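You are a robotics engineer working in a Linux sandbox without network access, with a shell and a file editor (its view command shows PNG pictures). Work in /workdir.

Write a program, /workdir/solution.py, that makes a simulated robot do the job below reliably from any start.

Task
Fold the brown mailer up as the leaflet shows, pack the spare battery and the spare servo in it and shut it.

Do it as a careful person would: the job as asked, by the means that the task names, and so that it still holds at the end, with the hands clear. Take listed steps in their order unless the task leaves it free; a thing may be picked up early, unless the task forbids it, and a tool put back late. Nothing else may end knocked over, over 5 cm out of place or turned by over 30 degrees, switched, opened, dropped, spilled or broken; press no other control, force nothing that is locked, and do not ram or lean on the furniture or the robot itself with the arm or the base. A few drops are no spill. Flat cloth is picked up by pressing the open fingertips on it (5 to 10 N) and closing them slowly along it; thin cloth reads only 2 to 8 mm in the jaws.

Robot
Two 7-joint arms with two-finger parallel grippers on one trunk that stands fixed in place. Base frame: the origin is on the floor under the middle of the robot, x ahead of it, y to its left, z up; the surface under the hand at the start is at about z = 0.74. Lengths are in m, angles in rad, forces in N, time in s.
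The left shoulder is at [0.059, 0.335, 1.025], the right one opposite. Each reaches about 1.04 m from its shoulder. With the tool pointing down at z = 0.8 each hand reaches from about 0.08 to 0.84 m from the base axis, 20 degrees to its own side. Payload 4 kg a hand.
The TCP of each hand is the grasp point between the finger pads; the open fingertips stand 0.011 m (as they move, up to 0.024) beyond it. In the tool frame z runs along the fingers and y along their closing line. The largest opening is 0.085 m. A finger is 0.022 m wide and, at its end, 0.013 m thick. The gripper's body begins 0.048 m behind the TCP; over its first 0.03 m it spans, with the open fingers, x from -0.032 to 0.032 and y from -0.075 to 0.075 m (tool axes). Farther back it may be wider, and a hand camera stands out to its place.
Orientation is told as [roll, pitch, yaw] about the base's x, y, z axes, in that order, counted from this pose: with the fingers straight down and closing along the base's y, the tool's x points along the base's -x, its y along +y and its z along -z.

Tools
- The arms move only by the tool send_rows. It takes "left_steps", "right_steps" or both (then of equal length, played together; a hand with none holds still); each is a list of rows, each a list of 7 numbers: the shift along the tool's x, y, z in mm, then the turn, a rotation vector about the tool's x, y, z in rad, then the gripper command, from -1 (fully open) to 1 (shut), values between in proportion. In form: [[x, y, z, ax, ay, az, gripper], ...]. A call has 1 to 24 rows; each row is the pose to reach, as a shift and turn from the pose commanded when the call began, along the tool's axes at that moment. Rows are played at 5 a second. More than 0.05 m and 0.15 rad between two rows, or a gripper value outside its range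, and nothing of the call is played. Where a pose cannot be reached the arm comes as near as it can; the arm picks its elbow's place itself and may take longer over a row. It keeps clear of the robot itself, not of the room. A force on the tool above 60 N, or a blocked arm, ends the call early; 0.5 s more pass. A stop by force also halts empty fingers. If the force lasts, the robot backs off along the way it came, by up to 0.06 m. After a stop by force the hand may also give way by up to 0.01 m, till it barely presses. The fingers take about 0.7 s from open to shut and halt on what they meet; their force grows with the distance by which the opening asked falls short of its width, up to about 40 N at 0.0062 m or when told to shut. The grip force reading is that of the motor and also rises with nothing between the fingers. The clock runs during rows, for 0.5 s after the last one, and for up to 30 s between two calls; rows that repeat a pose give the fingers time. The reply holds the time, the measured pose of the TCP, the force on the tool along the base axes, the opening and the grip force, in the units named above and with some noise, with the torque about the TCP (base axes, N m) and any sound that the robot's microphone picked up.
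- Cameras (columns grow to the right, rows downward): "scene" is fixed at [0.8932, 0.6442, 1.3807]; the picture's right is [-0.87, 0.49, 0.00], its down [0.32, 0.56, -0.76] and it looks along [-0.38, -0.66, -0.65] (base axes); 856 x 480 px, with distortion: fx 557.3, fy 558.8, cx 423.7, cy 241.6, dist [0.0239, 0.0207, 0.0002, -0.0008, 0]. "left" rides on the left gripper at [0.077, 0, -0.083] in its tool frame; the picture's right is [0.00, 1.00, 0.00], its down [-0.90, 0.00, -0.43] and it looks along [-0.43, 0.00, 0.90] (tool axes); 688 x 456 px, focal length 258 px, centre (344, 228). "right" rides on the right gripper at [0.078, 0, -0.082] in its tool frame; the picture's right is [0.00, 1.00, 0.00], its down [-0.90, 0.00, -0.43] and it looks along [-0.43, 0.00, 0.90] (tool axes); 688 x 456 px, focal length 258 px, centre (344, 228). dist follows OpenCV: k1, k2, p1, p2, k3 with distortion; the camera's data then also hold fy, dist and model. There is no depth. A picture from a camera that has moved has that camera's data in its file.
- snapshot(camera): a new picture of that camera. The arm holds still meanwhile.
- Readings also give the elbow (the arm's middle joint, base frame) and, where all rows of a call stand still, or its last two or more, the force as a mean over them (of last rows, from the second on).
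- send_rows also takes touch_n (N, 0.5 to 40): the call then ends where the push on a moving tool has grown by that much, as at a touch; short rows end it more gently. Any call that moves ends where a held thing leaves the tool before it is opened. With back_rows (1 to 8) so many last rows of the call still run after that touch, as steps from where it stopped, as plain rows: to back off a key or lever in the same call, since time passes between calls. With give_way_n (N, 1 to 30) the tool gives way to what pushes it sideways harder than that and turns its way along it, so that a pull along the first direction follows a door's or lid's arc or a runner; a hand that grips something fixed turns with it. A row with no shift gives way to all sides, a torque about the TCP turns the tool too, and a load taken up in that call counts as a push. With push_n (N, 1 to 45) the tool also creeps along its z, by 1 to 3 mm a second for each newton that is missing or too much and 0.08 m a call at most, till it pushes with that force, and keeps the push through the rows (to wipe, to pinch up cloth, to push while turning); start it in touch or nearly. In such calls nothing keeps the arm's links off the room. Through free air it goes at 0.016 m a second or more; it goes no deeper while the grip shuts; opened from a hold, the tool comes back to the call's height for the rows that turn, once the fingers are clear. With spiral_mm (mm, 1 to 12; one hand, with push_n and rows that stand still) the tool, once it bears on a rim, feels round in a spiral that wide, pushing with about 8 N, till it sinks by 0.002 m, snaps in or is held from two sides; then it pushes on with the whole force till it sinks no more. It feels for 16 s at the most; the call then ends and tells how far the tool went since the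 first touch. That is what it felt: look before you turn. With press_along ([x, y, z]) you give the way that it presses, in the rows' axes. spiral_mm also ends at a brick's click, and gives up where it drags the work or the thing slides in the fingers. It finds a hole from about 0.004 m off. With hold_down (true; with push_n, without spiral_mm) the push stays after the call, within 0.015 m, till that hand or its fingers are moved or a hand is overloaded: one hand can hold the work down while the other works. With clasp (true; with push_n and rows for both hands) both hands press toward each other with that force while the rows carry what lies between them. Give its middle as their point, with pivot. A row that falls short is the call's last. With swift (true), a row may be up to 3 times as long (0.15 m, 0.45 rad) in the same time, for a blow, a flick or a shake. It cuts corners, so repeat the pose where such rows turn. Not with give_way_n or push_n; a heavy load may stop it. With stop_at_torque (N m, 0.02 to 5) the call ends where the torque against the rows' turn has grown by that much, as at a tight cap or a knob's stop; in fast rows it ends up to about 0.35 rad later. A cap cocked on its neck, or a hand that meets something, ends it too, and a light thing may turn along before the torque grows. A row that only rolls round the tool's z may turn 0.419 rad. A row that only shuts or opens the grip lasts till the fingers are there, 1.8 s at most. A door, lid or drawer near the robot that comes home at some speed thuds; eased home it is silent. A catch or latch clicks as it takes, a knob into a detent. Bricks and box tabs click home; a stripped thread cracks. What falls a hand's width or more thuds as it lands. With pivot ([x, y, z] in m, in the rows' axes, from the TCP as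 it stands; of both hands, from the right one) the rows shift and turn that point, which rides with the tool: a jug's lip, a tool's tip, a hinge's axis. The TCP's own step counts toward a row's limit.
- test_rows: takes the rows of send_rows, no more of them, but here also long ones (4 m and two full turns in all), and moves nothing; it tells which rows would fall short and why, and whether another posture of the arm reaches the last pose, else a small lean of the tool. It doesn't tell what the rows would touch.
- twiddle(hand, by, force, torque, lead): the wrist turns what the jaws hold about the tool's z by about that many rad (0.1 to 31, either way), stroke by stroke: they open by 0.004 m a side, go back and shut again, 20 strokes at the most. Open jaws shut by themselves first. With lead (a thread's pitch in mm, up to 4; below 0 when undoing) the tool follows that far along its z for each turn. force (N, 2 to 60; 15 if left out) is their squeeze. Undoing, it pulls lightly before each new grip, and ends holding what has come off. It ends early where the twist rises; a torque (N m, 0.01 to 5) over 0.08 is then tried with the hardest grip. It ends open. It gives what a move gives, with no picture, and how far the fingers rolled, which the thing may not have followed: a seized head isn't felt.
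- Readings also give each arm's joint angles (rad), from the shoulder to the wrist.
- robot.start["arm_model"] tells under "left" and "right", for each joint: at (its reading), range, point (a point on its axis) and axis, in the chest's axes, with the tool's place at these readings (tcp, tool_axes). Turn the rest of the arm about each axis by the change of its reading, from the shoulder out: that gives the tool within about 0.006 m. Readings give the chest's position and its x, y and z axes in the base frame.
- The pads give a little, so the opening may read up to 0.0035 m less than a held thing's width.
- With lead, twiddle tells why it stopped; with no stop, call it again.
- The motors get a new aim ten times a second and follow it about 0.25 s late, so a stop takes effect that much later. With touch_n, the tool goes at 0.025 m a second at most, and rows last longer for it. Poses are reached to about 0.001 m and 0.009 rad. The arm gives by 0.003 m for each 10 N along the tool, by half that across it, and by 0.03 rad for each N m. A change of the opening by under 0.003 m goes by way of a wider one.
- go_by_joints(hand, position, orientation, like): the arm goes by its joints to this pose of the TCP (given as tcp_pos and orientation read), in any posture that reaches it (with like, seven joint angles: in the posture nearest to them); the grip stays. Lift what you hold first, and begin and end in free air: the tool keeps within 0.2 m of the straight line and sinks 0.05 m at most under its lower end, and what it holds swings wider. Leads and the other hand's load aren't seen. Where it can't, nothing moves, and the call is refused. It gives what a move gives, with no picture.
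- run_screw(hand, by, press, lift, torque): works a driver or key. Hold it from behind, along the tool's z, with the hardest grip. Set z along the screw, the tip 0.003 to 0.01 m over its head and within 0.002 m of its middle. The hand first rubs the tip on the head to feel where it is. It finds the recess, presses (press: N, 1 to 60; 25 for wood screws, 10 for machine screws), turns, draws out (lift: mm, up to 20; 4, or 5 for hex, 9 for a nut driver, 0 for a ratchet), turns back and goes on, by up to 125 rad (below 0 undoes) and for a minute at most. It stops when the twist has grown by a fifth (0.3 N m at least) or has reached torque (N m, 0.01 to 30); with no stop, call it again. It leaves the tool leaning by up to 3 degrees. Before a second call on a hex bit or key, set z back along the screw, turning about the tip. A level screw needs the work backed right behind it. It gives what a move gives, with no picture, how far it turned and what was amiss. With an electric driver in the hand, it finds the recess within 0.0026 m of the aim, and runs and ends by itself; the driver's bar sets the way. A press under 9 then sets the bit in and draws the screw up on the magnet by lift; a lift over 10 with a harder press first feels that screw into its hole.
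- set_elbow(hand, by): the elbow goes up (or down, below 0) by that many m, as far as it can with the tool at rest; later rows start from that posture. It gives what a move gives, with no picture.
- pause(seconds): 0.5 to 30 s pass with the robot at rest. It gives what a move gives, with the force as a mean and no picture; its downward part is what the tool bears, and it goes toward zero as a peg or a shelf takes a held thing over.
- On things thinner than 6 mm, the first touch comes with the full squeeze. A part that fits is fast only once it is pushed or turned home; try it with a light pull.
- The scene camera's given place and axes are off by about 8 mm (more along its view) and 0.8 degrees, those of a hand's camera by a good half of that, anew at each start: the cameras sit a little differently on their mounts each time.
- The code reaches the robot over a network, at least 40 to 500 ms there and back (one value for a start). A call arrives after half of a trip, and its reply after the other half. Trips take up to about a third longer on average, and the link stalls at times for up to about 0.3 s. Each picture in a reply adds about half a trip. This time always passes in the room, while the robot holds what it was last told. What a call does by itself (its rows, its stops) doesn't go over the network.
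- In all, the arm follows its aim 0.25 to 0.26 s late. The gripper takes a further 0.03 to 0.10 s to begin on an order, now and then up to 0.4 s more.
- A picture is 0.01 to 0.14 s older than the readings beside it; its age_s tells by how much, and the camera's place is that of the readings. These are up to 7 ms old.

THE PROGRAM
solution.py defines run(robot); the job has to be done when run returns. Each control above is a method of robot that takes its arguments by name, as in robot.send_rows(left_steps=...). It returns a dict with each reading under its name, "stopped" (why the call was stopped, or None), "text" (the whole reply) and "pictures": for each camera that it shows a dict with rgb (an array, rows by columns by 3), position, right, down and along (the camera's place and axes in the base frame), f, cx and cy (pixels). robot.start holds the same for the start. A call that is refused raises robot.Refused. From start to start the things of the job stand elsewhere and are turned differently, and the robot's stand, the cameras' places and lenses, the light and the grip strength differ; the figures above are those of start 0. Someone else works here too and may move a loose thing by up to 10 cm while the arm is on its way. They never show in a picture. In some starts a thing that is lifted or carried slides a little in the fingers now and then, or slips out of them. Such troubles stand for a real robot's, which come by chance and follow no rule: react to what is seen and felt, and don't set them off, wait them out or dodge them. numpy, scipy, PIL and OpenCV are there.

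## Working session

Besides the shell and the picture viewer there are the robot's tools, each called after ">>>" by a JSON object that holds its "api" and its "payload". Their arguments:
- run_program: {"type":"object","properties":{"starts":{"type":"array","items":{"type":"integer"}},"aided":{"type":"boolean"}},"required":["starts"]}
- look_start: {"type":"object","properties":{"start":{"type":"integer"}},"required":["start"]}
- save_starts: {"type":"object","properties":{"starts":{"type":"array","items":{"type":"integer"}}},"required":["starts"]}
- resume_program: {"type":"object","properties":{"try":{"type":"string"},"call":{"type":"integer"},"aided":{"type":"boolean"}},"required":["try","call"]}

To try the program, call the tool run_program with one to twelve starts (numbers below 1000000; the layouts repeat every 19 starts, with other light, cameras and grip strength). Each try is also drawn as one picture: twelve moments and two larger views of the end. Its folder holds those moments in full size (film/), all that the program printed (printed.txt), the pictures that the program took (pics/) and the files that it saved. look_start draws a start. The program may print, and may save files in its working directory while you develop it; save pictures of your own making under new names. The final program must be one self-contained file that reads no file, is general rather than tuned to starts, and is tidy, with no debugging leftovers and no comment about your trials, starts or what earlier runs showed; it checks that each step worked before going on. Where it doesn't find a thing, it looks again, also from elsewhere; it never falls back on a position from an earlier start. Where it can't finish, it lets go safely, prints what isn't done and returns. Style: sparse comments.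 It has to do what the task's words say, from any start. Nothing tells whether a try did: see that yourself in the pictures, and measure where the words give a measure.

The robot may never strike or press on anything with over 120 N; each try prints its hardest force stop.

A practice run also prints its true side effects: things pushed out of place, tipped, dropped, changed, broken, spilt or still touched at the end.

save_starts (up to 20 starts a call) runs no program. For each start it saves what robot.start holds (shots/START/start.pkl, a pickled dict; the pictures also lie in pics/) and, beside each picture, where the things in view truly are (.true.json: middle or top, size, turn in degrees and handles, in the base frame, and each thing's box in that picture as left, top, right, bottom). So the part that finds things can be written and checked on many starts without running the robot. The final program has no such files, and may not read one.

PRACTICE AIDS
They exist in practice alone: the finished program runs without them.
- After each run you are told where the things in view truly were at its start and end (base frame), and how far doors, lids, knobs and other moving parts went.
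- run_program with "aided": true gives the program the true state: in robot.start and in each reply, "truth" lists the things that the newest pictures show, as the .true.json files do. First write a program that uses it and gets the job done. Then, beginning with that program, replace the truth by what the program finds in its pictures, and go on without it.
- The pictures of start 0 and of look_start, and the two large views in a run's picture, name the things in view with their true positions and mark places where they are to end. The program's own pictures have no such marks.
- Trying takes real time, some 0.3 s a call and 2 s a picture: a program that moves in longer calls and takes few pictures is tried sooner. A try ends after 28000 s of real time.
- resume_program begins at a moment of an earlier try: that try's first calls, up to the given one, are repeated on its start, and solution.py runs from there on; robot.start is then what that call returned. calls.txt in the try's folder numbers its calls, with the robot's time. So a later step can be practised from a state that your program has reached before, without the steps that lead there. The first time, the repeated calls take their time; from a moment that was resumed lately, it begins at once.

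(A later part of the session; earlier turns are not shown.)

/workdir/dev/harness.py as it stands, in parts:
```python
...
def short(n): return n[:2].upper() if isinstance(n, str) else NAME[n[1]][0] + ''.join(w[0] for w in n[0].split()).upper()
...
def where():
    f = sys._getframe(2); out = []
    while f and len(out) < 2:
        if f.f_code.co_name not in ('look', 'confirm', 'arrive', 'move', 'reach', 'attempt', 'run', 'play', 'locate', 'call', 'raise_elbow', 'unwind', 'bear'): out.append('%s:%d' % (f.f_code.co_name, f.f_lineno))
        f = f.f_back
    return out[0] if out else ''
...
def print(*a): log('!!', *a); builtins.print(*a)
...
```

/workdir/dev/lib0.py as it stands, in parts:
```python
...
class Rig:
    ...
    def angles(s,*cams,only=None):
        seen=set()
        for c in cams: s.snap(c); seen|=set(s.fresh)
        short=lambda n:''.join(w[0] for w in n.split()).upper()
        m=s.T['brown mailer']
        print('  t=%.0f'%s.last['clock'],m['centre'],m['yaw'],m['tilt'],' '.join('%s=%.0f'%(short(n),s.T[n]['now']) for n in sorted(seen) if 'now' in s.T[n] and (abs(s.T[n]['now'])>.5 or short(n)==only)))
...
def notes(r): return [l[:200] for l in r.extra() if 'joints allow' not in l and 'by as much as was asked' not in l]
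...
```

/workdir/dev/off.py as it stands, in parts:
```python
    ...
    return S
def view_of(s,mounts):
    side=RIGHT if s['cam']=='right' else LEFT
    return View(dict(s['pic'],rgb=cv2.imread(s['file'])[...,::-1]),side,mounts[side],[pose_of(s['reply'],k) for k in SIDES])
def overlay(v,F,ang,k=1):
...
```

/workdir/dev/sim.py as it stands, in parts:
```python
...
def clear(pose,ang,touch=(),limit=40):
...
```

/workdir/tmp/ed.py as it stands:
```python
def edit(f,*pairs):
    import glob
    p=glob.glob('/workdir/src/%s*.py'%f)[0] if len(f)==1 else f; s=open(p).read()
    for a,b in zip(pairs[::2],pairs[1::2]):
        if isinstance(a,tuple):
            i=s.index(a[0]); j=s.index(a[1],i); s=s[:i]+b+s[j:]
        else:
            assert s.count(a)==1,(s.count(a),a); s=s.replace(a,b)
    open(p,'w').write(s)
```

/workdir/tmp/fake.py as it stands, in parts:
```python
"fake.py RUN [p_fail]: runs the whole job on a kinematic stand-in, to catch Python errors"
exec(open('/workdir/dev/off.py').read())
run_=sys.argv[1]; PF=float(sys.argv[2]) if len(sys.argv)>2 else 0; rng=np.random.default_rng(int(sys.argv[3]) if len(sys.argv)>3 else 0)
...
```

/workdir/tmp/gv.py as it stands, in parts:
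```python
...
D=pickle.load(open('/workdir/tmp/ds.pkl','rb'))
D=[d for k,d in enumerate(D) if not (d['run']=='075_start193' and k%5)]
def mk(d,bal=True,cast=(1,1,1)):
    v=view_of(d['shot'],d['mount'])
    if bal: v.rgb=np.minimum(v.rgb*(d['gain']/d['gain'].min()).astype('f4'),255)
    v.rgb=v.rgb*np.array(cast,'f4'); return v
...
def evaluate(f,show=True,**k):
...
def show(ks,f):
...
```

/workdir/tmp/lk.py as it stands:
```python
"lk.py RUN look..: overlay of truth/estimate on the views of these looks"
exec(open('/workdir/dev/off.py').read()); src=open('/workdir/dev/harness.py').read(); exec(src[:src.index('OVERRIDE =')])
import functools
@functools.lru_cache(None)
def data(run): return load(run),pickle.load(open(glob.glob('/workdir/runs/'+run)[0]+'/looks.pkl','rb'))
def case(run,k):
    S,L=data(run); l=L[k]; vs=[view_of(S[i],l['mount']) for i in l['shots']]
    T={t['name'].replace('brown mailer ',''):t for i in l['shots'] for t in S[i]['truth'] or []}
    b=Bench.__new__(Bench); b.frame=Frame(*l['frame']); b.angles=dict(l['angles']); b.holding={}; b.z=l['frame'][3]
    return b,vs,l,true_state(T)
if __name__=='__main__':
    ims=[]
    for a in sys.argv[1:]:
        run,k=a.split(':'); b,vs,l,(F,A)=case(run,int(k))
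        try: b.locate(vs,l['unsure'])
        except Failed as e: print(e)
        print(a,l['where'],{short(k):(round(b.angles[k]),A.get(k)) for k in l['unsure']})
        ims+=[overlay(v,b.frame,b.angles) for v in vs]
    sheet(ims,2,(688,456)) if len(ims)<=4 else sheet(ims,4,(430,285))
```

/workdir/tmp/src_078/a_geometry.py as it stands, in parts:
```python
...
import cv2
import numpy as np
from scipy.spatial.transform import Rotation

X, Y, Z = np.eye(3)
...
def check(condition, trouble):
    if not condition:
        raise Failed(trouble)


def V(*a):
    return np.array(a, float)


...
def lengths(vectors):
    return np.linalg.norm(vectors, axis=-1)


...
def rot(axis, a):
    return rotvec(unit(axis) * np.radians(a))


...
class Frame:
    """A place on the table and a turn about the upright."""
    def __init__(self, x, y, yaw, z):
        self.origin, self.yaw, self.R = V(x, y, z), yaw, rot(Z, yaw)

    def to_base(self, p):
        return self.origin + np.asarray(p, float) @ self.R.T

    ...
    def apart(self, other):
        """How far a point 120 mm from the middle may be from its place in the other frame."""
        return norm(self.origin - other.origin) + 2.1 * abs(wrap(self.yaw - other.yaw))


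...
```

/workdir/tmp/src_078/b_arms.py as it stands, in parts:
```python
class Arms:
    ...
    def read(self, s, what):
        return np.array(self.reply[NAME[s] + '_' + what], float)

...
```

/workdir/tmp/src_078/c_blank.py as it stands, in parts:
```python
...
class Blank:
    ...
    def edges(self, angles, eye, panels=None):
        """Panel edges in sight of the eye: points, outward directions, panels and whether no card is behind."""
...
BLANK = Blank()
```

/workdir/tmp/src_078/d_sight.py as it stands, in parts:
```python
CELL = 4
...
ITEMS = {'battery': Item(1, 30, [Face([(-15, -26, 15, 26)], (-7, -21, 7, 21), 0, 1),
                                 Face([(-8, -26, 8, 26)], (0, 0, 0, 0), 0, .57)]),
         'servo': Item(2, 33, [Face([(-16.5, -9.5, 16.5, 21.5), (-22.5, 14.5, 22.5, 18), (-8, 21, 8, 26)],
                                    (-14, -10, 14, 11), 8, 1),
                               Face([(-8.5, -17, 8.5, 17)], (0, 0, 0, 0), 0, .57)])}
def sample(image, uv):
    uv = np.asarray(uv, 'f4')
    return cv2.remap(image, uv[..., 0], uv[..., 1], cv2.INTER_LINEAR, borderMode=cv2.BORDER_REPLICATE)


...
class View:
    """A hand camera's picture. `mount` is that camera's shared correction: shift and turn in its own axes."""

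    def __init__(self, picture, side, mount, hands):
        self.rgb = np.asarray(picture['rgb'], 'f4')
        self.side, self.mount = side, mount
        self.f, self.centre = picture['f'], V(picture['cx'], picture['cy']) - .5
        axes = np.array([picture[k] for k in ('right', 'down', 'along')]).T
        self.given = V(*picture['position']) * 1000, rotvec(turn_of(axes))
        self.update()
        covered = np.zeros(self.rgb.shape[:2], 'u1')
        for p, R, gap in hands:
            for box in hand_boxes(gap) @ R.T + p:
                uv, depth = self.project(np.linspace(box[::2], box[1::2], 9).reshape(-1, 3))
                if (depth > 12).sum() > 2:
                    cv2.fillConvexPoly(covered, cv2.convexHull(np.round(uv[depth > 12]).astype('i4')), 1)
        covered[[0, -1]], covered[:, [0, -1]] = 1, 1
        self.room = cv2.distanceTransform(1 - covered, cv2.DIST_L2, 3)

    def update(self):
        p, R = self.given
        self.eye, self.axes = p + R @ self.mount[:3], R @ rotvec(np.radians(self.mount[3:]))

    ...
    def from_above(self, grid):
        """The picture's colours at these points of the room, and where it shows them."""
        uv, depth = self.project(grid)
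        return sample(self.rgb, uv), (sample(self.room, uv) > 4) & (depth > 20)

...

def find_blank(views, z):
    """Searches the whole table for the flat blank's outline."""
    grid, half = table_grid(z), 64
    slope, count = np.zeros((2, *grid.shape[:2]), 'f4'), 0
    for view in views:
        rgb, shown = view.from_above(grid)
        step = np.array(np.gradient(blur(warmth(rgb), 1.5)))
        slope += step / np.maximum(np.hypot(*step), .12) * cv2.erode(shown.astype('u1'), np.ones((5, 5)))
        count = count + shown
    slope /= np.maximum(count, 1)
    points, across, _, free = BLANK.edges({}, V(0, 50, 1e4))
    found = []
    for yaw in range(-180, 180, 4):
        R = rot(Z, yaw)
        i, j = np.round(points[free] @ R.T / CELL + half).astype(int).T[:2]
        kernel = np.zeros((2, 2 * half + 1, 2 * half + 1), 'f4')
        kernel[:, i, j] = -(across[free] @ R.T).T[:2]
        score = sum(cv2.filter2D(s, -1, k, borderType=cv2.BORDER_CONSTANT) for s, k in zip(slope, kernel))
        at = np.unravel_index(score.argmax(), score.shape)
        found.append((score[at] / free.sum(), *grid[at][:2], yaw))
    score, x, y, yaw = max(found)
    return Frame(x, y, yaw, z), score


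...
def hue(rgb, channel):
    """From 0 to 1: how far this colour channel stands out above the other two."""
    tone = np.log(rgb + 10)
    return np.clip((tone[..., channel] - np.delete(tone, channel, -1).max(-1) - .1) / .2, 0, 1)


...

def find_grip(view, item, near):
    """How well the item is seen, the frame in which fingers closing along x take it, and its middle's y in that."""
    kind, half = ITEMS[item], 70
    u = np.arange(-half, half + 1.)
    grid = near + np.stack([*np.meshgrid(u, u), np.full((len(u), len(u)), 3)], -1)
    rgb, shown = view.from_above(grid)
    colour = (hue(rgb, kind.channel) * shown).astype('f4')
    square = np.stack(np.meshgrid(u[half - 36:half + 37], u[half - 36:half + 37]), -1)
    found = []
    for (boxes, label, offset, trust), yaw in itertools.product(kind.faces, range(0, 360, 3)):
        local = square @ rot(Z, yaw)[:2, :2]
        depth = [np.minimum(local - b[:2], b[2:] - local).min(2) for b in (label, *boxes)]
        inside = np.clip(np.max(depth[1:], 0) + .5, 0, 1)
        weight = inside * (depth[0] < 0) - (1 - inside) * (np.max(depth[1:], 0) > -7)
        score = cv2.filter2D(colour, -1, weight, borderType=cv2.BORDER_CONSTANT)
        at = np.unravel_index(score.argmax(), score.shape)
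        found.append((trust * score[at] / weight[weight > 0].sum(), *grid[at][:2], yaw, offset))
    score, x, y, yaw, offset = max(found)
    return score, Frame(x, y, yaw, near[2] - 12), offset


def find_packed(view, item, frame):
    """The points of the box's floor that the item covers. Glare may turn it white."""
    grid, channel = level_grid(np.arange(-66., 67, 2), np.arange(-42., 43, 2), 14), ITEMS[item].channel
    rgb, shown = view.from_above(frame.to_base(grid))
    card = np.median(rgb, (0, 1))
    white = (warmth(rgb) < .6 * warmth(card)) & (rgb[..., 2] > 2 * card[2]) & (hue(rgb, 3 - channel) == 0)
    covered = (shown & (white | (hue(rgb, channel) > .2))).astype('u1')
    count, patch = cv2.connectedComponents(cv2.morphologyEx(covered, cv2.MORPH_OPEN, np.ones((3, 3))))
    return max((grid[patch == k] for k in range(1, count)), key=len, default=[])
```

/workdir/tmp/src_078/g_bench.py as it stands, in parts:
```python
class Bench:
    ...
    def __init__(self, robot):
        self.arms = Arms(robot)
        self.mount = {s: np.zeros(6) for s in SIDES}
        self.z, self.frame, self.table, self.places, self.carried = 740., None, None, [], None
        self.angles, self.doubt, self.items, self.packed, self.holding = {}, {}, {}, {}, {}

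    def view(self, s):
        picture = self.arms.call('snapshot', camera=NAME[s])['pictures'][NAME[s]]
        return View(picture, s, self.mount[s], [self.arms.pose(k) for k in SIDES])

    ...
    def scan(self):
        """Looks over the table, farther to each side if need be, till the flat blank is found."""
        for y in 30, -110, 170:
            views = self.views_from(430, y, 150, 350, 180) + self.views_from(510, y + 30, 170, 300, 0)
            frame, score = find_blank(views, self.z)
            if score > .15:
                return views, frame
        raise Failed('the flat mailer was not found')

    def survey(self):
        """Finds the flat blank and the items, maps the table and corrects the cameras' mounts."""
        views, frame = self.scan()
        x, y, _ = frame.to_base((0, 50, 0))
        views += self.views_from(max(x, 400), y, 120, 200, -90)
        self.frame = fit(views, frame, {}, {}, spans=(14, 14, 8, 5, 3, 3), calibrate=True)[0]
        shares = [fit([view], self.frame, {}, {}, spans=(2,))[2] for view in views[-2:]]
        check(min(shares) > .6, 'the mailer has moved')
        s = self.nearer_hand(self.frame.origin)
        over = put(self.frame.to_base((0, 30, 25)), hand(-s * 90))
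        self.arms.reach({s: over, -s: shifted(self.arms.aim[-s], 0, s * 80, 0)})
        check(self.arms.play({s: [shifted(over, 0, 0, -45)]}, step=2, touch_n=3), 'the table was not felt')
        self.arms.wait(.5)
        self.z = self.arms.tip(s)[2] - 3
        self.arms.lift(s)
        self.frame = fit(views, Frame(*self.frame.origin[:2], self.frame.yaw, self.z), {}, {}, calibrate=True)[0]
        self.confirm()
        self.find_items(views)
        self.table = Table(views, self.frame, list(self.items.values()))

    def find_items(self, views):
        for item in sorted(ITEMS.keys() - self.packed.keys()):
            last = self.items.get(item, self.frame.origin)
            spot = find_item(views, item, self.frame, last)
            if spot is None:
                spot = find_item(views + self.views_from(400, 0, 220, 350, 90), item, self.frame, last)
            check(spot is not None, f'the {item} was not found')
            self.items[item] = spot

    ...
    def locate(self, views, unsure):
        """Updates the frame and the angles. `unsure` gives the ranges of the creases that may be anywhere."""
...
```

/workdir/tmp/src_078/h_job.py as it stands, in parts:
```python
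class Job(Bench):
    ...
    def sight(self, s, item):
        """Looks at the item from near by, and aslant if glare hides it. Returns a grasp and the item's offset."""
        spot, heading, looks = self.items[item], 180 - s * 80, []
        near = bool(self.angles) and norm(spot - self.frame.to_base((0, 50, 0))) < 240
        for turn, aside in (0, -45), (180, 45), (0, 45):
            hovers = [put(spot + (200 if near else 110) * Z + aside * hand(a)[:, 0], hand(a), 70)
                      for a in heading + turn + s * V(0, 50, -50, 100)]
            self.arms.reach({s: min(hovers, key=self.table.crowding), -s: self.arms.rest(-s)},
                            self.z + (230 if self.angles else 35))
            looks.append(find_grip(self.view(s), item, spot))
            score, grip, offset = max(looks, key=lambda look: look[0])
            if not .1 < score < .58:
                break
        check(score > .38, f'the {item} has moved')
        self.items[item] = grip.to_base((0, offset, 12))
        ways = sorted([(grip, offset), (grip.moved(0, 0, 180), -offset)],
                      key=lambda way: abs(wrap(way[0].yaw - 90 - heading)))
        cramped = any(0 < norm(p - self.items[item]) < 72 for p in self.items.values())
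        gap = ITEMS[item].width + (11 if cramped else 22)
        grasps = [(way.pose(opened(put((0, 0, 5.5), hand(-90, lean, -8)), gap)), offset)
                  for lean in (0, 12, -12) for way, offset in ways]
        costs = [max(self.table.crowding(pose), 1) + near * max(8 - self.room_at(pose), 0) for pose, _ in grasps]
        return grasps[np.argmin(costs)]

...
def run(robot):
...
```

```bash
cd /workdir && cat > tmp/fg.py <<'EOF'
def patch_of(view, item, near, half=70, dz=-3):
    u = np.arange(-half, half + 1.)
    grid = near + np.stack([*np.meshgrid(u, u), np.full((len(u), len(u)), dz)], -1)
    rgb, shown = view.from_above(grid)
    return grid, (hue(rgb, ITEMS[item].channel) * shown).astype('f4')
def fg(view, item, near, dz=-3, w=.5):
    grid, colour = patch_of(view, item, near, dz=dz)
    blobs = cv2.morphologyEx((colour > .5).astype('u1'), cv2.MORPH_CLOSE, np.ones((7, 7)))
    hulls = [cv2.convexHull(c) for c in cv2.findContours(blobs, cv2.RETR_EXTERNAL, cv2.CHAIN_APPROX_SIMPLE)[0]]
    if not hulls: return 0, Frame(*near[:2],0,740), 0
    solid = cv2.fillConvexPoly(np.zeros_like(blobs), max(hulls, key=cv2.contourArea), 1) > 0
    middle = grid[solid].mean(0); found = []
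    square = np.stack(np.meshgrid(np.arange(-30., 31), np.arange(-34., 35)), -1).reshape(-1, 2)
    for boxes, label, offset, trust in ITEMS[item].faces:
        b = np.array(boxes); hull = cv2.convexHull(np.vstack([b[:, [i, j]] for i in (0, 2) for j in (1, 3)]).astype('f4'))
        inside = square[[cv2.pointPolygonTest(hull, tuple(p), False) > 0 for p in square]]
        box = lambda b: ((inside >= b[:2]) & (inside <= b[2:])).all(1)
        painted = np.any([box(x) for x in b], 0) & ~box(np.array(label)); centre = inside.mean(0)
        for yaw in range(0, 360, 3):
            R = rot(Z, yaw)[:2, :2]; uv = ((inside - centre) @ R.T + middle[:2] - grid[0, 0, :2])[None]
            dice = 2 * sample(solid.astype('f4'), uv).sum() / (solid.sum() + len(inside))
            c = sample(colour, uv)[0]; agree = (c * np.where(painted, 1, -1)).sum() / painted.sum()
            found.append((dice + w * agree * (item == 'servo') - .3 * (trust < 1), dice, *(middle[:2] - R @ centre), yaw, offset))
    _, score, x, y, yaw, offset = max(found)
    return score, Frame(x, y, yaw, near[2] - 12), offset
EOF
cat > tmp/e2.py <<'EOF'
exec(open('/workdir/tmp/gv.py').read()); exec(open('/workdir/tmp/fg.py').read())
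R=evaluate(fg); show(np.argsort(R[:,0])[:16],fg)
EOF
time python tmp/e2.py; cat /tmp/bash_jobs.1000/332a8a621c2f/std*
```

```text
battery 83 score [0.91, 0.93, 0.93, 0.93, 0.95] ('x', [0.4, 0.9, 1.2]) ('y', [0.7, 1.3, 1.9]) ('yaw', [0.0, 2.0, 3.0])
servo 76 score [0.53, 0.84, 0.91, 0.92, 0.95] ('x', [0.7, 1.9, 3.1]) ('y', [0.9, 2.2, 6.3]) ('yaw', [3.0, 7.5, 97.0])
   119 076_start203 116 servo 180 0.53 0.8 1.8 -97
   120 076_start203 121 servo 180 0.53 1.2 2.3 -91
   130 076_start206 11 servo 0 0.89 2.7 1.2 -11
   133 076_start206 18 servo 0 0.82 -2.9 -6.3 -26
   138 076_start206 119 servo 0 0.81 -3.1 -5.5 -24
   148 076_start212 11 servo 0 0.87 3.1 -3.0 62
real	0m25.378s
user	0m24.136s
sys	0m0.791s
```

View /workdir/tmp/a.png

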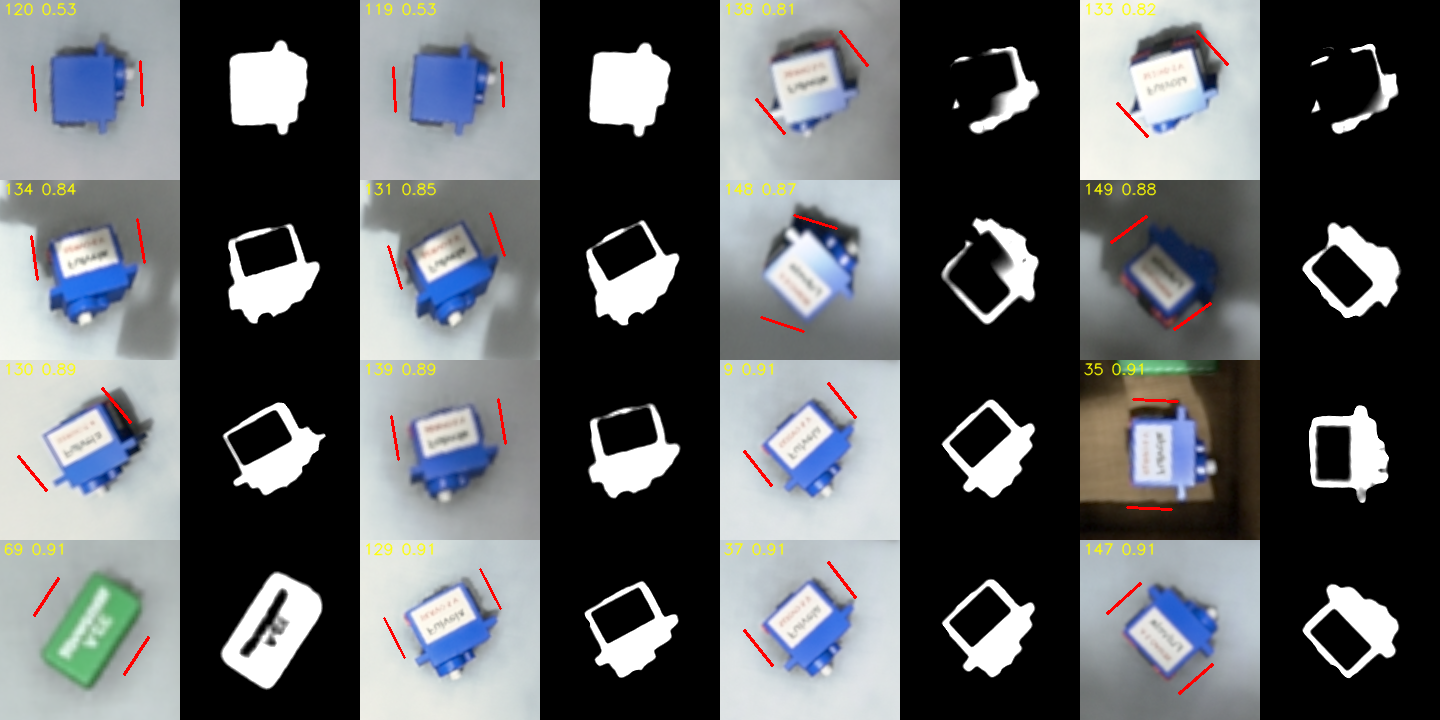

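```bash
cd /workdir && cat /tmp/bash_jobs.1000/332a8a621c2f/std*; cat >> tmp/fg.py <<'EOF'
def fh(view, item, near, dz=3, play=6, ws=0., step=3):
    grid, colour = patch_of(view, item, near, dz=dz)
    blobs = cv2.morphologyEx((colour > .5).astype('u1'), cv2.MORPH_CLOSE, np.ones((7, 7)))
    hulls = [cv2.convexHull(c) for c in cv2.findContours(blobs, cv2.RETR_EXTERNAL, cv2.CHAIN_APPROX_SIMPLE)[0]]
    if not hulls: return 0, Frame(*near[:2],0,740), 0
    solid = cv2.fillConvexPoly(np.zeros_like(blobs), max(hulls, key=cv2.contourArea), 1) > 0
    middle = grid[solid].mean(0)[:2]; found = []; solid = solid.astype('f4')
    square = np.stack(np.meshgrid(*[np.arange(-36. - play, 37 + play)] * 2), -1)
    for boxes, label, offset, trust in ITEMS[item].faces:
        local = square[play:-play, play:-play] + (0, offset)
        depth = [np.minimum(local - b[:2], b[2:] - local).min(2) for b in (label, *boxes)]
        inside = np.clip(np.max(depth[1:], 0) + .5, 0, 1)
        weight = (inside * (depth[0] < 0) - (1 - inside) * (np.max(depth[1:], 0) > -7)).astype('f4')
        wl = (inside * (depth[0] >= 0)).astype('f4')
        for yaw in range(0, 360, step):
            R = rot(Z, yaw)[:2, :2]; uv = square @ R.T + middle - grid[0, 0, :2]
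            score = cv2.matchTemplate(sample(colour, uv), weight, cv2.TM_CCORR)
            if ws: score += ws * cv2.matchTemplate(sample(solid, uv), wl, cv2.TM_CCORR)
            j, i = np.unravel_index(score.argmax(), score.shape)
            found.append((trust * score[j, i] / (weight[weight > 0].sum() + ws * wl.sum()), *(middle + R @ (i - play, j - play - offset)), yaw, offset))
    score, x, y, yaw, offset = max(found)
    return score, Frame(x, y, yaw, near[2] - 12), offset
EOF
cat > tmp/e2.py <<'EOF'
exec(open('/workdir/tmp/gv.py').read()); exec(open('/workdir/tmp/fg.py').read())
for k in (dict(),dict(ws=1.),dict(ws=.5,dz=0)):
    print(k); R=evaluate(functools.partial(fh,**k))
EOF
time python tmp/e2.py
```

```text
real	17m51.506s
user	17m42.527s
sys	0m2.797s
raw
battery 83 score [0.73, 0.89, 0.95, 0.96, 0.99] ('x', [0.0, 0.8, 1.3]) ('y', [0.0, 1.0, 1.4]) ('yaw', [0.0, 1.0, 3.0])
servo 76 score [0.38, 0.45, 0.66, 0.71, 0.82] ('x', [0.5, 1.0, 3.7]) ('y', [1.2, 2.7, 21.6]) ('yaw', [1.0, 83.5, 180.0])
balanced
battery 83 score [0.84, 0.91, 0.95, 0.96, 0.99] ('x', [0.0, 0.8, 1.3]) ('y', [0.0, 1.0, 1.4]) ('yaw', [0.0, 1.0, 3.0])
servo 76 score [0.29, 0.48, 0.65, 0.71, 0.79] ('x', [0.5, 1.5, 5.2]) ('y', [1.3, 2.3, 22.5]) ('yaw', [1.0, 11.0, 179.0])
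   119 076_start203 116 servo 180 0.64 -0.5 2.0 179
   120 076_start203 121 servo 180 0.62 -1.5 1.9 179
   131 076_start206 12 servo 0 0.48 3.7 -6.2 16
   133 076_start206 18 servo 0 0.29 -5.2 -3.2 -23
   134 076_start206 19 servo 0 0.45 3.1 -6.2 19
   138 076_start206 119 servo 0 0.52 -3.5 -3.1 -21
   148 076_start212 11 servo 0 0.48 -2.0 22.5 -151
   149 076_start212 12 servo 0 0.45 -0.9 20.0 167
Still running in the background as job /tmp/bash_jobs.1000/d14e9c6c521e (pid 6172).
```

```bash
cat /tmp/bash_jobs.1000/d14e9c6c521e/stdout | tail -n +15; cat /tmp/bash_jobs.1000/d14e9c6c521e/stderr; ls /tmp/bash_jobs.1000/d14e9c6c521e; ps aux | grep e2.py | head -3; cd /workdir; cmp solution.py tmp/final_077.py && echo same
```

```text
   134 076_start206 19 servo 0 0.45 3.1 -6.2 19
   138 076_start206 119 servo 0 0.52 -3.5 -3.1 -21
   148 076_start212 11 servo 0 0.48 -2.0 22.5 -151
   149 076_start212 12 servo 0 0.45 -0.9 20.0 167
pid
stderr
stdout
waiter
agent     6200  0.0  0.0   4320  2620 ?        S    21:29   0:00 grep e2.py
same
```

```bash
kill -- -$(cat /tmp/bash_jobs.1000/d14e9c6c521e/pid); cd /workdir && cat > tmp/e3.py <<'EOF'
exec(open('/workdir/tmp/gv.py').read()); exec(open('/workdir/tmp/fg.py').read())
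import cProfile,pstats
d=D[9]; v=mk(d); c=V(*d['t']['centre'][:2],.752)*1000
cProfile.run('fh(v,d["item"],c)','/tmp/p'); pstats.Stats('/tmp/p').sort_stats('tottime').print_stats(5)
EOF
timeout 100 python tmp/e3.py | tail -12
```

```text
   Ordered by: internal time
   List reduced from 92 to 5 due to restriction <5>

   ncalls  tottime  percall  cumtime  percall filename:lineno(function)
      240    1.270    0.005    1.270    0.005 {matchTemplate}
        1    0.170    0.170    1.576    1.576 <string>:26(fh)
      242    0.045    0.000    0.045    0.000 {remap}
      241    0.024    0.000    0.024    0.000 {Rodrigues}
      492    0.013    0.000    0.013    0.000 {method 'reduce' of 'numpy.ufunc' objects}
```

```bash
cd /workdir && cat >> tmp/fg.py <<'EOF'
from numpy.lib.stride_tricks import sliding_window_view
def fh(view, item, near, dz=3, play=6, ws=0., step=3, ring=7, ring_w=1):
    grid, colour = patch_of(view, item, near, dz=dz)
    blobs = cv2.morphologyEx((colour > .5).astype('u1'), cv2.MORPH_CLOSE, np.ones((7, 7)))
    hulls = [cv2.convexHull(c) for c in cv2.findContours(blobs, cv2.RETR_EXTERNAL, cv2.CHAIN_APPROX_SIMPLE)[0]]
    if not hulls: return 0, Frame(*near[:2],0,740), 0
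    solid = cv2.fillConvexPoly(np.zeros_like(blobs), max(hulls, key=cv2.contourArea), 1) > 0
    middle = grid[solid].mean(0)[:2]; found = []; solid = solid.astype('f4')
    square = np.stack(np.meshgrid(*[np.arange(-36. - play, 37 + play)] * 2), -1)
    yaws = range(0, 360, step); uvs = [square @ rot(Z, yaw)[:2, :2].T + middle - grid[0, 0, :2] for yaw in yaws]
    C = np.array([sample(colour, uv) for uv in uvs]); Sd = np.array([sample(solid, uv) for uv in uvs])
    big = np.stack(np.meshgrid(*[np.arange(-36. - 2 * play, 37 + 2 * play)] * 2), -1)
    for boxes, label, offset, trust in ITEMS[item].faces:
        local = big + (0, offset)
        depth = [np.minimum(local - b[:2], b[2:] - local).min(2) for b in (label, *boxes)]
        inside = np.clip(np.max(depth[1:], 0) + .5, 0, 1)
        weight = (inside * (depth[0] < 0) - ring_w * (1 - inside) * (np.max(depth[1:], 0) > -ring)).astype('f4')
        wl = (inside * (depth[0] >= 0)).astype('f4')
        score = np.tensordot(C, sliding_window_view(weight, C.shape[1:]), ((1, 2), (2, 3)))
        if ws: score += ws * np.tensordot(Sd, sliding_window_view(wl, C.shape[1:]), ((1, 2), (2, 3)))
        k, j, i = np.unravel_index(score.argmax(), score.shape)
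        found.append((trust * score[k, j, i] / (weight[weight > 0].sum() + ws * wl.sum()), *(middle + rot(Z, yaws[k])[:2, :2] @ (play - i, play - j - offset)), yaws[k], offset))
    score, x, y, yaw, offset = max(found)
    return score, Frame(x, y, yaw, near[2] - 12), offset
EOF
cat > tmp/e2.py <<'EOF'
exec(open('/workdir/tmp/gv.py').read()); exec(open('/workdir/tmp/fg.py').read())
D=[d for d in D if d['item']=='servo' or d['i']%4==0]
for k in (dict(),dict(ws=1.),dict(ws=.5,dz=0),dict(ring_w=.5),dict(ring_w=.5,ws=.3)):
    print(k,flush=True); R=evaluate(functools.partial(fh,**k))
EOF
time timeout 500 python tmp/e2.py
```

```text
{}
battery 18 score [0.93, 0.97, 0.98, 0.98, 0.99] ('x', [0.2, 0.5, 0.6]) ('y', [0.3, 0.6, 0.7]) ('yaw', [0.0, 0.0, 0.0])
servo 76 score [0.29, 0.43, 0.62, 0.67, 0.75] ('x', [0.4, 1.3, 6.4]) ('y', [1.6, 2.3, 5.7]) ('yaw', [1.0, 5.0, 179.0])
   68 076_start203 116 servo 180 0.60 -1.0 2.1 179
   69 076_start203 121 servo 180 0.58 -1.4 2.3 179
   76 076_start206 11 servo 0 0.50 0.3 1.4 -2
   77 076_start206 12 servo 0 0.44 3.6 -5.4 16
   79 076_start206 18 servo 0 0.29 -5.0 -3.4 -20
   80 076_start206 19 servo 0 0.41 2.6 -5.7 16
   82 076_start206 119 servo 0 0.52 -4.1 -2.7 -21
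   83 076_start206 120 servo 0 0.49 0.1 -1.7 6
   89 076_start212 11 servo 0 0.39 -6.4 -4.6 59
   90 076_start212 12 servo 0 0.35 0.1 -0.6 2
{'ws': 1.0}
battery 18 score [0.96, 0.98, 0.99, 0.99, 0.99] ('x', [0.2, 0.5, 0.6]) ('y', [0.3, 0.6, 0.7]) ('yaw', [0.0, 0.0, 0.0])
servo 76 score [0.59, 0.73, 0.83, 0.85, 0.88] ('x', [0.4, 1.3, 6.4]) ('y', [1.5, 2.3, 11.6]) ('yaw', [1.0, 5.0, 179.0])
   68 076_start203 116 servo 180 0.82 -1.0 2.1 179
   69 076_start203 121 servo 180 0.81 -1.4 2.3 179
   77 076_start206 12 servo 0 0.74 3.6 -5.4 16
   79 076_start206 18 servo 0 0.59 4.2 -11.6 -65
   80 076_start206 19 servo 0 0.73 2.6 -5.7 16
   82 076_start206 119 servo 0 0.65 -5.1 -3.7 -21
   89 076_start212 11 servo 0 0.72 -6.4 -4.6 59
{'ws': 0.5, 'dz': 0}
battery 18 score [0.94, 0.97, 0.98, 0.98, 0.99] ('x', [0.2, 0.6, 0.7]) ('y', [0.3, 0.7, 0.8]) ('yaw', [0.0, 0.0, 0.0])
servo 76 score [0.49, 0.62, 0.73, 0.76, 0.82] ('x', [0.6, 1.9, 6.0]) ('y', [1.5, 2.8, 10.6]) ('yaw', [1.0, 15.0, 179.0])
   68 076_start203 116 servo 180 0.72 -1.4 1.9 179
   69 076_start203 121 servo 180 0.71 -2.0 2.2 179
   76 076_start206 11 servo 0 0.64 -0.0 -1.2 -14
   77 076_start206 12 servo 0 0.65 2.7 -4.4 16
   79 076_start206 18 servo 0 0.49 6.0 -10.6 -65
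   80 076_start206 19 servo 0 0.62 3.3 -5.1 16
   82 076_start206 119 servo 0 0.60 -3.6 -4.3 -18
   89 076_start212 11 servo 0 0.62 -4.5 -4.6 59
   90 076_start212 12 servo 0 0.58 -1.9 -6.5 74
{'ring_w': 0.5}
battery 18 score [0.92, 0.94, 0.95, 0.96, 0.97] ('x', [0.2, 0.5, 0.6]) ('y', [0.3, 0.6, 0.7]) ('yaw', [0.0, 0.0, 0.0])
servo 76 score [0.34, 0.65, 0.8, 0.83, 0.86] ('x', [0.4, 1.3, 4.8]) ('y', [1.5, 2.3, 5.5]) ('yaw', [1.0, 3.5, 179.0])
   68 076_start203 116 servo 180 0.80 -1.0 2.1 179
   69 076_start203 121 servo 180 0.79 -1.4 2.3 179
   79 076_start206 18 servo 0 0.34 -4.8 -2.7 -23
   82 076_start206 119 servo 0 0.57 -3.1 -2.7 -21
   89 076_start212 11 servo 0 0.55 1.7 -5.5 35
{'ring_w': 0.5, 'ws': 0.3}
battery 18 score [0.93, 0.95, 0.96, 0.97, 0.97] ('x', [0.2, 0.5, 0.6]) ('y', [0.3, 0.6, 0.7]) ('yaw', [0.0, 0.0, 0.0])
servo 76 score [0.45, 0.74, 0.85, 0.87, 0.9] ('x', [0.4, 1.3, 5.8]) ('y', [1.5, 2.3, 5.5]) ('yaw', [1.0, 3.5, 179.0])
   68 076_start203 116 servo 180 0.85 -1.0 2.1 179
   69 076_start203 121 servo 180 0.84 -1.4 2.3 179
   79 076_start206 18 servo 0 0.45 -5.8 -3.7 -23
   82 076_start206 119 servo 0 0.61 -4.1 -2.7 -21
   89 076_start212 11 servo 0 0.67 1.7 -5.5 35
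real	1m17.392s
user	2m5.673s
sys	0m8.815s
```

```bash
cd /workdir && cat >> tmp/fg.py <<'EOF'
def squares(half):
    return np.stack(np.meshgrid(*[np.arange(-half, half + 1.)] * 2), -1)
OFF=[]
def fi(view, item, near, play=7, R0=32, ring_w=.5, p=6):
    grid, colour = patch_of(view, item, near, dz=3)
    radius = lengths(squares(42))
    disc = cv2.filter2D(colour, -1, (1 - (radius / R0) ** p).clip(-.5) * (radius < 42), borderType=cv2.BORDER_CONSTANT)
    middle = grid[np.unravel_index(disc.argmax(), disc.shape)][:2]; found = []
    square = squares(34 + play)
    yaws = range(0, 360, 3)
    C = np.array([sample(colour, square @ rot(Z, yaw)[:2, :2].T + middle - grid[0, 0, :2]) for yaw in yaws])
    for boxes, label, offset, trust in ITEMS[item].faces:
        local = squares(34 + 2 * play) + (0, offset)
        depth = [np.minimum(local - b[:2], b[2:] - local).min(2) for b in (label, *boxes)]
        inside = np.clip(np.max(depth[1:], 0) + .5, 0, 1)
        weight = (inside * (depth[0] < 0) - ring_w * (1 - inside) * (np.max(depth[1:], 0) > -7)).astype('f4')
        score = np.tensordot(C, sliding_window_view(weight, C.shape[1:]), ((1, 2), (2, 3)))
        k, j, i = np.unravel_index(score.argmax(), score.shape)
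        found.append((trust * score[k, j, i] / weight[weight > 0].sum(), *(middle + rot(Z, yaws[k])[:2, :2] @ (play - i, play - j - offset)), yaws[k], offset, play-i, play-j))
    score, x, y, yaw, offset, *o = max(found); OFF.append((item=='servo',*o))
    return score, Frame(x, y, yaw, near[2] - 12), offset
EOF
cat > tmp/e2.py <<'EOF'
exec(open('/workdir/tmp/gv.py').read()); exec(open('/workdir/tmp/fg.py').read())
D=[d for d in D if d['item']=='servo' or d['i']%4==0]
for k in (dict(),dict(R0=29,p=8),dict(ring_w=.35)):
    print(k,flush=True); OFF.clear(); R=evaluate(functools.partial(fi,**k)); O=np.array(OFF); print('offsets',*[np.percentile(O[O[:,0]==s,1:],[0,10,50,90,100],axis=0).T.tolist() for s in(0,1)])
for cast in ((.9,1,1.1),(1.1,1,.9),(.95,1.06,.95)):
    print(cast); evaluate(fi,cast=cast)
EOF
time timeout 500 python tmp/e2.py
```

```text
{}
battery 18 score [0.91, 0.94, 0.95, 0.96, 0.96] ('x', [0.0, 0.7, 1.0]) ('y', [0.0, 0.9, 1.0]) ('yaw', [0.0, 0.0, 0.0])
servo 76 score [0.34, 0.66, 0.8, 0.83, 0.87] ('x', [0.3, 1.2, 4.3]) ('y', [1.3, 2.2, 6.0]) ('yaw', [1.0, 3.5, 179.0])
   68 076_start203 116 servo 180 0.80 -0.9 2.1 179
   69 076_start203 121 servo 180 0.79 -1.0 2.0 -178
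   79 076_start206 18 servo 0 0.34 -4.3 -2.9 -23
   82 076_start206 119 servo 0 0.57 -3.4 -2.8 -21
   89 076_start212 11 servo 0 0.55 1.3 -6.0 35
offsets [[-1.0, -1.0, 0.0, 0.3000000000000007, 1.0], [0.0, 0.0, 0.0, 0.0, 0.0]] [[-3.0, 0.0, 0.0, 1.0, 2.0], [-3.0, -2.0, -1.5, -0.5, 4.0]]
{'R0': 29, 'p': 8}
battery 18 score [0.91, 0.94, 0.95, 0.96, 0.96] ('x', [0.0, 0.6, 1.0]) ('y', [0.0, 0.9, 1.0]) ('yaw', [0.0, 0.0, 0.0])
servo 76 score [0.34, 0.65, 0.8, 0.83, 0.87] ('x', [0.4, 1.0, 4.2]) ('y', [1.3, 2.3, 6.0]) ('yaw', [1.0, 3.5, 179.0])
   68 076_start203 116 servo 180 0.80 -0.9 2.1 179
   69 076_start203 121 servo 180 0.79 -1.0 2.0 -178
   79 076_start206 18 servo 0 0.34 -4.2 -2.5 -23
   82 076_start206 119 servo 0 0.57 -3.4 -2.8 -21
   89 076_start212 11 servo 0 0.55 1.2 -6.0 35
offsets [[-1.0, -1.0, 0.0, 0.3000000000000007, 1.0], [0.0, 0.0, 0.0, 0.0, 0.0]] [[-2.0, 0.0, 0.0, 1.0, 2.0], [-2.0, -2.0, -1.0, -0.5, 5.0]]
{'ring_w': 0.35}
battery 18 score [0.91, 0.93, 0.94, 0.95, 0.96] ('x', [0.0, 0.7, 1.0]) ('y', [0.0, 0.9, 1.0]) ('yaw', [0.0, 0.0, 0.0])
servo 76 score [0.36, 0.74, 0.85, 0.87, 0.9] ('x', [0.3, 1.3, 3.4]) ('y', [1.3, 2.2, 5.0]) ('yaw', [1.0, 3.0, 179.0])
   68 076_start203 116 servo 180 0.86 -0.9 2.1 179
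   69 076_start203 121 servo 180 0.85 -1.0 2.0 -178
   79 076_start206 18 servo 0 0.36 -3.3 -2.9 -23
   82 076_start206 119 servo 0 0.58 -3.4 -2.8 -21
   89 076_start212 11 servo 0 0.61 1.3 -5.0 35
offsets [[-1.0, -1.0, 0.0, 0.3000000000000007, 1.0], [0.0, 0.0, 0.0, 0.0, 0.0]] [[-3.0, 0.0, 0.0, 1.0, 3.0], [-3.0, -2.0, -2.0, -1.0, 3.0]]
(0.9, 1, 1.1)
battery 18 score [0.82, 0.82, 0.89, 0.92, 0.95] ('x', [0.3, 1.0, 1.0]) ('y', [0.0, 0.9, 1.0]) ('yaw', [0.0, 0.0, 0.0])
servo 76 score [0.48, 0.6, 0.69, 0.76, 0.84] ('x', [0.4, 1.4, 3.8]) ('y', [1.6, 2.7, 6.3]) ('yaw', [1.0, 4.0, 179.0])
   68 076_start203 116 servo 180 0.65 -0.9 2.0 179
   69 076_start203 121 servo 180 0.62 -2.1 1.9 179
   77 076_start206 12 servo 0 0.61 3.6 -4.9 16
   79 076_start206 18 servo 0 0.48 -3.8 -2.7 -23
   80 076_start206 19 servo 0 0.61 3.0 -5.0 16
   82 076_start206 119 servo 0 0.59 -2.6 -2.1 -24
   83 076_start206 120 servo 0 0.62 2.0 -3.0 15
   89 076_start212 11 servo 0 0.49 -0.9 -6.3 -4
(1.1, 1, 0.9)
battery 18 score [0.89, 0.9, 0.92, 0.94, 0.96] ('x', [0.0, 0.6, 1.0]) ('y', [0.0, 0.9, 1.0]) ('yaw', [0.0, 0.0, 0.0])
servo 76 score [0.23, 0.65, 0.82, 0.84, 0.88] ('x', [0.4, 1.1, 5.0]) ('y', [1.2, 2.2, 3.6]) ('yaw', [1.0, 6.0, 179.0])
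   68 076_start203 116 servo 180 0.84 -0.9 2.1 179
   69 076_start203 121 servo 180 0.84 -1.0 2.0 -178
   79 076_start206 18 servo 0 0.23 -3.2 -2.0 -26
   82 076_start206 119 servo 0 0.41 -2.9 -2.6 -21
   89 076_start212 11 servo 0 0.53 -5.0 -3.6 59
(0.95, 1.06, 0.95)
battery 18 score [0.91, 0.92, 0.95, 0.95, 0.96] ('x', [0.0, 0.7, 1.0]) ('y', [0.0, 0.9, 1.0]) ('yaw', [0.0, 0.0, 0.0])
servo 76 score [0.22, 0.64, 0.82, 0.84, 0.88] ('x', [0.5, 1.2, 5.0]) ('y', [1.2, 2.3, 3.6]) ('yaw', [1.0, 6.0, 179.0])
   68 076_start203 116 servo 180 0.84 -0.9 2.1 179
   69 076_start203 121 servo 180 0.84 -1.0 2.0 -178
   79 076_start206 18 servo 0 0.22 -4.0 -2.1 -23
   82 076_start206 119 servo 0 0.40 -3.2 -2.4 -21
   89 076_start212 11 servo 0 0.53 -5.0 -3.6 59
real	1m25.536s
user	2m25.291s
sys	0m5.582s
```

```bash
cd /workdir/tmp && cat st.py; cat > e.py <<'EOF'
from ed import edit
edit('a', "import numpy as np\n", "import numpy as np\nfrom numpy.lib.stride_tricks import sliding_window_view\n")
edit('d',
'''    def __init__(self, picture, side, mount, hands):
        self.rgb = np.asarray(picture['rgb'], 'f4')
        self.side, self.mount = side, mount
''','''    def __init__(self, picture, side, mount, gains, hands):
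        self.rgb, self.side, self.mount = picture['rgb'], side, mount
        self.balance(gains)
''',
'''    def update(self):
''','''    def balance(self, gains):
        self.rgb = np.minimum(self.rgb * gains, 255).astype('f4')

    def update(self):
''',
'''def find_blank(views, z):
''','''def flat_outline():
    points, across, _, free = BLANK.edges({}, V(0, 50, 500))
    return points[free], across[free]


def white_balance(views, frame):
    """The colour gains that turn the table round the flat blank grey."""
    points, across = flat_outline()
    seen = [view.from_above(frame.to_base(points + 15 * across)[None]) for view in views]
    colour = np.median(np.vstack([rgb[shown] for rgb, shown in seen]), 0) + 1
    return colour.max() / colour


def find_blank(views, z):
''',
'''    points, across, _, free = BLANK.edges({}, V(0, 50, 1e4))
    found = []
''','''    (points, across), found = flat_outline(), []
''',
"np.round(points[free] @ R.T / CELL + half)","np.round(points @ R.T / CELL + half)",
"-(across[free] @ R.T).T[:2]","-(across @ R.T).T[:2]",
"score[at] / free.sum()","score[at] / len(points)",
('def find_grip(','def find_packed('),'''def square(half):
    return np.stack(np.meshgrid(*[np.arange(-half, half + 1.)] * 2), -1)


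def find_grip(view, item, near):
    """How well the item is seen, the frame in which fingers closing along x take it, and its middle's y in that."""
    kind, half, play, yaws = ITEMS[item], 70, 6, range(0, 360, 3)
    rgb, shown = view.from_above(near + np.insert(square(half), 2, 3, -1))
    colour, radius = (hue(rgb, kind.channel) * shown).astype('f4'), lengths(square(42))
    disc = cv2.filter2D(colour, -1, (1 - (radius / 31) ** 6).clip(-.5) * (radius < 42), borderType=cv2.BORDER_CONSTANT)
    middle = square(half)[np.unravel_index(disc.argmax(), disc.shape)]
    patches = np.array([sample(colour, half + middle + square(40) @ rot(Z, yaw)[:2, :2].T) for yaw in yaws])
    found = []
    for boxes, label, offset, trust in kind.faces:
        local = square(40 + play) + (0, offset)
        depth = [np.minimum(local - b[:2], b[2:] - local).min(2) for b in (label, *boxes)]
        inside = np.clip(np.max(depth[1:], 0) + .5, 0, 1)
        weight = inside * (depth[0] < 0) - .35 * (1 - inside) * (np.max(depth[1:], 0) > -7)
        score = np.tensordot(patches, sliding_window_view(weight, patches.shape[1:]), ((1, 2), (2, 3)))
        k, j, i = np.unravel_index(score.argmax(), score.shape)
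        place = near + V(*middle, 0) + rot(Z, yaws[k]) @ V(play - i, play - j - offset, 0)
        found.append((trust * score.max() / weight[weight > 0].sum(), *place[:2], yaws[k], offset))
    score, x, y, yaw, offset = max(found)
    return score, Frame(x, y, yaw, near[2] - 12), offset


''')
edit('g',
"        self.mount = {s: np.zeros(6) for s in SIDES}\n","        self.mount, self.gains = {s: np.zeros(6) for s in SIDES}, {s: np.ones(3) for s in SIDES}\n",
"View(picture, s, self.mount[s], [","View(picture, s, self.mount[s], self.gains[s], [",
"if score > .15:","if score > .25:",
'''        check(min(shares) > .6, 'the mailer has moved')
''','''        check(min(shares) > .6, 'the mailer has moved')
        self.balance(views)
''',
"maps the table and corrects the cameras' mounts.","maps the table and corrects the cameras' mounts and colours.",
'''    def find_items(self, views):
''','''    def balance(self, views):
        for s in SIDES:
            own = [view for view in views if view.side == s]
            gains = white_balance(own, self.frame)
            self.gains[s] *= gains
            for view in own:
                view.balance(gains)

    def find_items(self, views):
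''')
edit('h',".1 < score < .58",".1 < score < .72","check(score > .38,","check(score > .42,")
edit('/workdir/dev/off.py',"def view_of(s,mounts):","def view_of(s,mounts,gains=None):","side,mounts[side],[","side,mounts[side],np.ones(3) if gains is None else gains[side],[")
EOF
python e.py && cd ..
```

```text
"st.py glob: per-place vision errors from the logs"
import re,glob,sys,collections,numpy as np
fr=collections.defaultdict(list); an=collections.defaultdict(list)
for g in sys.argv[1:]:
  for f in sorted(glob.glob('/workdir/runs/'+g+'/log.txt')):
    run=f.split('/')[-2]; stage=''
    for l in open(f):
        if l.startswith('=='): stage=l.split()[1]
        m=re.match(r'\s+look(\d+) n=\d+ (\w+):(\d+).*err (\S+) (\S+) (\S+)',l)
        if not m: continue
        e=np.hypot(float(m[4]),float(m[5]))+2.1*abs(float(m[6])); fr[m[2]].append((round(e,1),run+':'+m[1]))
        for a in re.finditer(r'\?(\w+)=(-?\d+)(?:\[(-?\d+)\])?',l):
            an[m[2],re.sub('^[lr]','',a[1])].append((int(a[3])-int(a[2]) if a[3] else 0,int(a[2]),run+':'+m[1]))
for k,v in fr.items(): v.sort(); print(k,len(v),'med',v[len(v)//2][0],'worst',[x for x in v[-4:] if x[0]>4])
for k,v in an.items(): v.sort(key=lambda x:abs(x[0])); print(k,len(v),'true %d..%d'%(min(x[1] for x in v),max(x[1] for x in v)),[x for x in v[-5:] if abs(x[0])>4])
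```

```bash
cd /workdir && cat > tmp/rb.py <<'EOF'
"rb.py RUN..: replays the logged looks without and with white balance"
__name__='x'
exec(open('/workdir/tmp/lk.py').read())
for run in sys.argv[1:]:
    S,L=data(run); M=L[-1]['mount']; F0=Frame(*L[0]['frame'])
    G={s:white_balance([v for v in [view_of(x,M) for x in S[:6]] if v.side==s],F0) for s in SIDES}
    E=[[],[]]; A=[[],[]]; notes=[]
    for k in range(len(L)):
        for m in (0,1):
            b,vs,l,(F,T)=case(run,k)
            if m:
                for v in vs: v.balance(G[v.side])
            b.holding={1:1} if l['where'].split(':')[0] not in('overview','survey') else {}
            try: b.locate(vs,l['unsure'])
            except Failed as e: notes.append((m,k,'fail')); continue
            if F:
                E[m].append(F.apart(b.frame))
                if E[m][-1]>5: notes.append((m,k,round(E[m][-1])))
            for n in l['unsure']:
                if n in T:
                    A[m].append(abs(T[n]-b.angles[n]))
                    if A[m][-1]>6: notes.append((m,k,short(n),round(T[n]),round(b.angles[n])))
    print(run,*['| frame %.2f %.1f angle %.2f %.1f'%(np.mean(E[m]),max(E[m]),np.mean(A[m]),max(A[m])) for m in(0,1)],notes,flush=True)
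EOF
export OMP_NUM_THREADS=1 OPENBLAS_NUM_THREADS=1
(timeout 560 python tmp/rb.py 076_start206 076_start207 076_start212 076_start214 > tmp/o1.txt 2>&1 &) ; timeout 560 python tmp/rb.py 076_start205 075_start196 073_start100 076_start195 > tmp/o2.txt 2>&1; sleep 5; cat tmp/o1.txt tmp/o2.txt
```

```text
076_start206 | frame 1.48 5.8 angle 3.66 18.9 | frame 1.48 6.2 angle 3.73 18.9 [(1, 24, 'rFE', 96, 102), (0, 40, 'lI', 87, 106), (1, 40, 'lI', 87, 106), (0, 48, 'rI', 87, 102), (1, 48, 'rI', 87, 102), (0, 57, 'lW', 95, 110), (1, 57, 'lW', 95, 110), (0, 58, 6), (1, 58, 6), (0, 59, 6), (1, 59, 6), (0, 62, 'rW', 95, 108), (1, 62, 'rW', 95, 108)]
076_start207 | frame 1.25 2.6 angle 2.06 8.6 | frame 1.25 2.6 angle 2.06 8.6 [(0, 38, 'lI', 98, 106), (1, 38, 'lI', 98, 106), (0, 46, 'rI', 96, 103), (1, 46, 'rI', 96, 103)]
076_start212 | frame 1.35 3.2 angle 2.04 9.5 | frame 1.35 3.2 angle 1.87 9.5 [(0, 38, 'lI', 98, 107), (1, 38, 'lI', 98, 107), (0, 46, 'rI', 98, 104), (1, 46, 'rI', 98, 104)]
076_start214 | frame 1.21 5.2 angle 2.50 14.0 | frame 1.21 5.2 angle 2.50 14.0 [(0, 41, 'lI', 92, 103), (1, 41, 'lI', 92, 103), (0, 49, 'rI', 95, 104), (1, 49, 'rI', 95, 104), (0, 51, 5), (1, 51, 5), (0, 58, 'lW', 96, 110), (1, 58, 'lW', 96, 110)]
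076_start205 | frame 1.08 2.4 angle 2.16 12.5 | frame 1.08 2.6 angle 2.24 12.5 [(1, 38, 'lI', 98, 105), (0, 46, 'rI', 91, 103), (1, 46, 'rI', 91, 103)]
075_start196 | frame 2.02 4.9 angle 2.14 5.4 | frame 2.02 4.9 angle 2.12 5.4 []
073_start100 | frame 1.14 4.0 angle 2.25 12.2 | frame 1.13 2.6 angle 2.60 14.9 [(0, 61, 'lW', 98, 110), (1, 61, 'lW', 98, 106), (1, 66, 'rW', 95, 110)]
076_start195 | frame 1.27 8.5 angle 2.51 12.3 | frame 1.27 8.5 angle 2.50 12.3 [(0, 41, 'lI', 98, 108), (1, 41, 'lI', 98, 108), (0, 49, 'rI', 96, 106), (1, 49, 'rI', 96, 106), (0, 52, 8), (1, 52, 8), (0, 58, 'lW', 96, 108), (1, 58, 'lW', 96, 108)]
```

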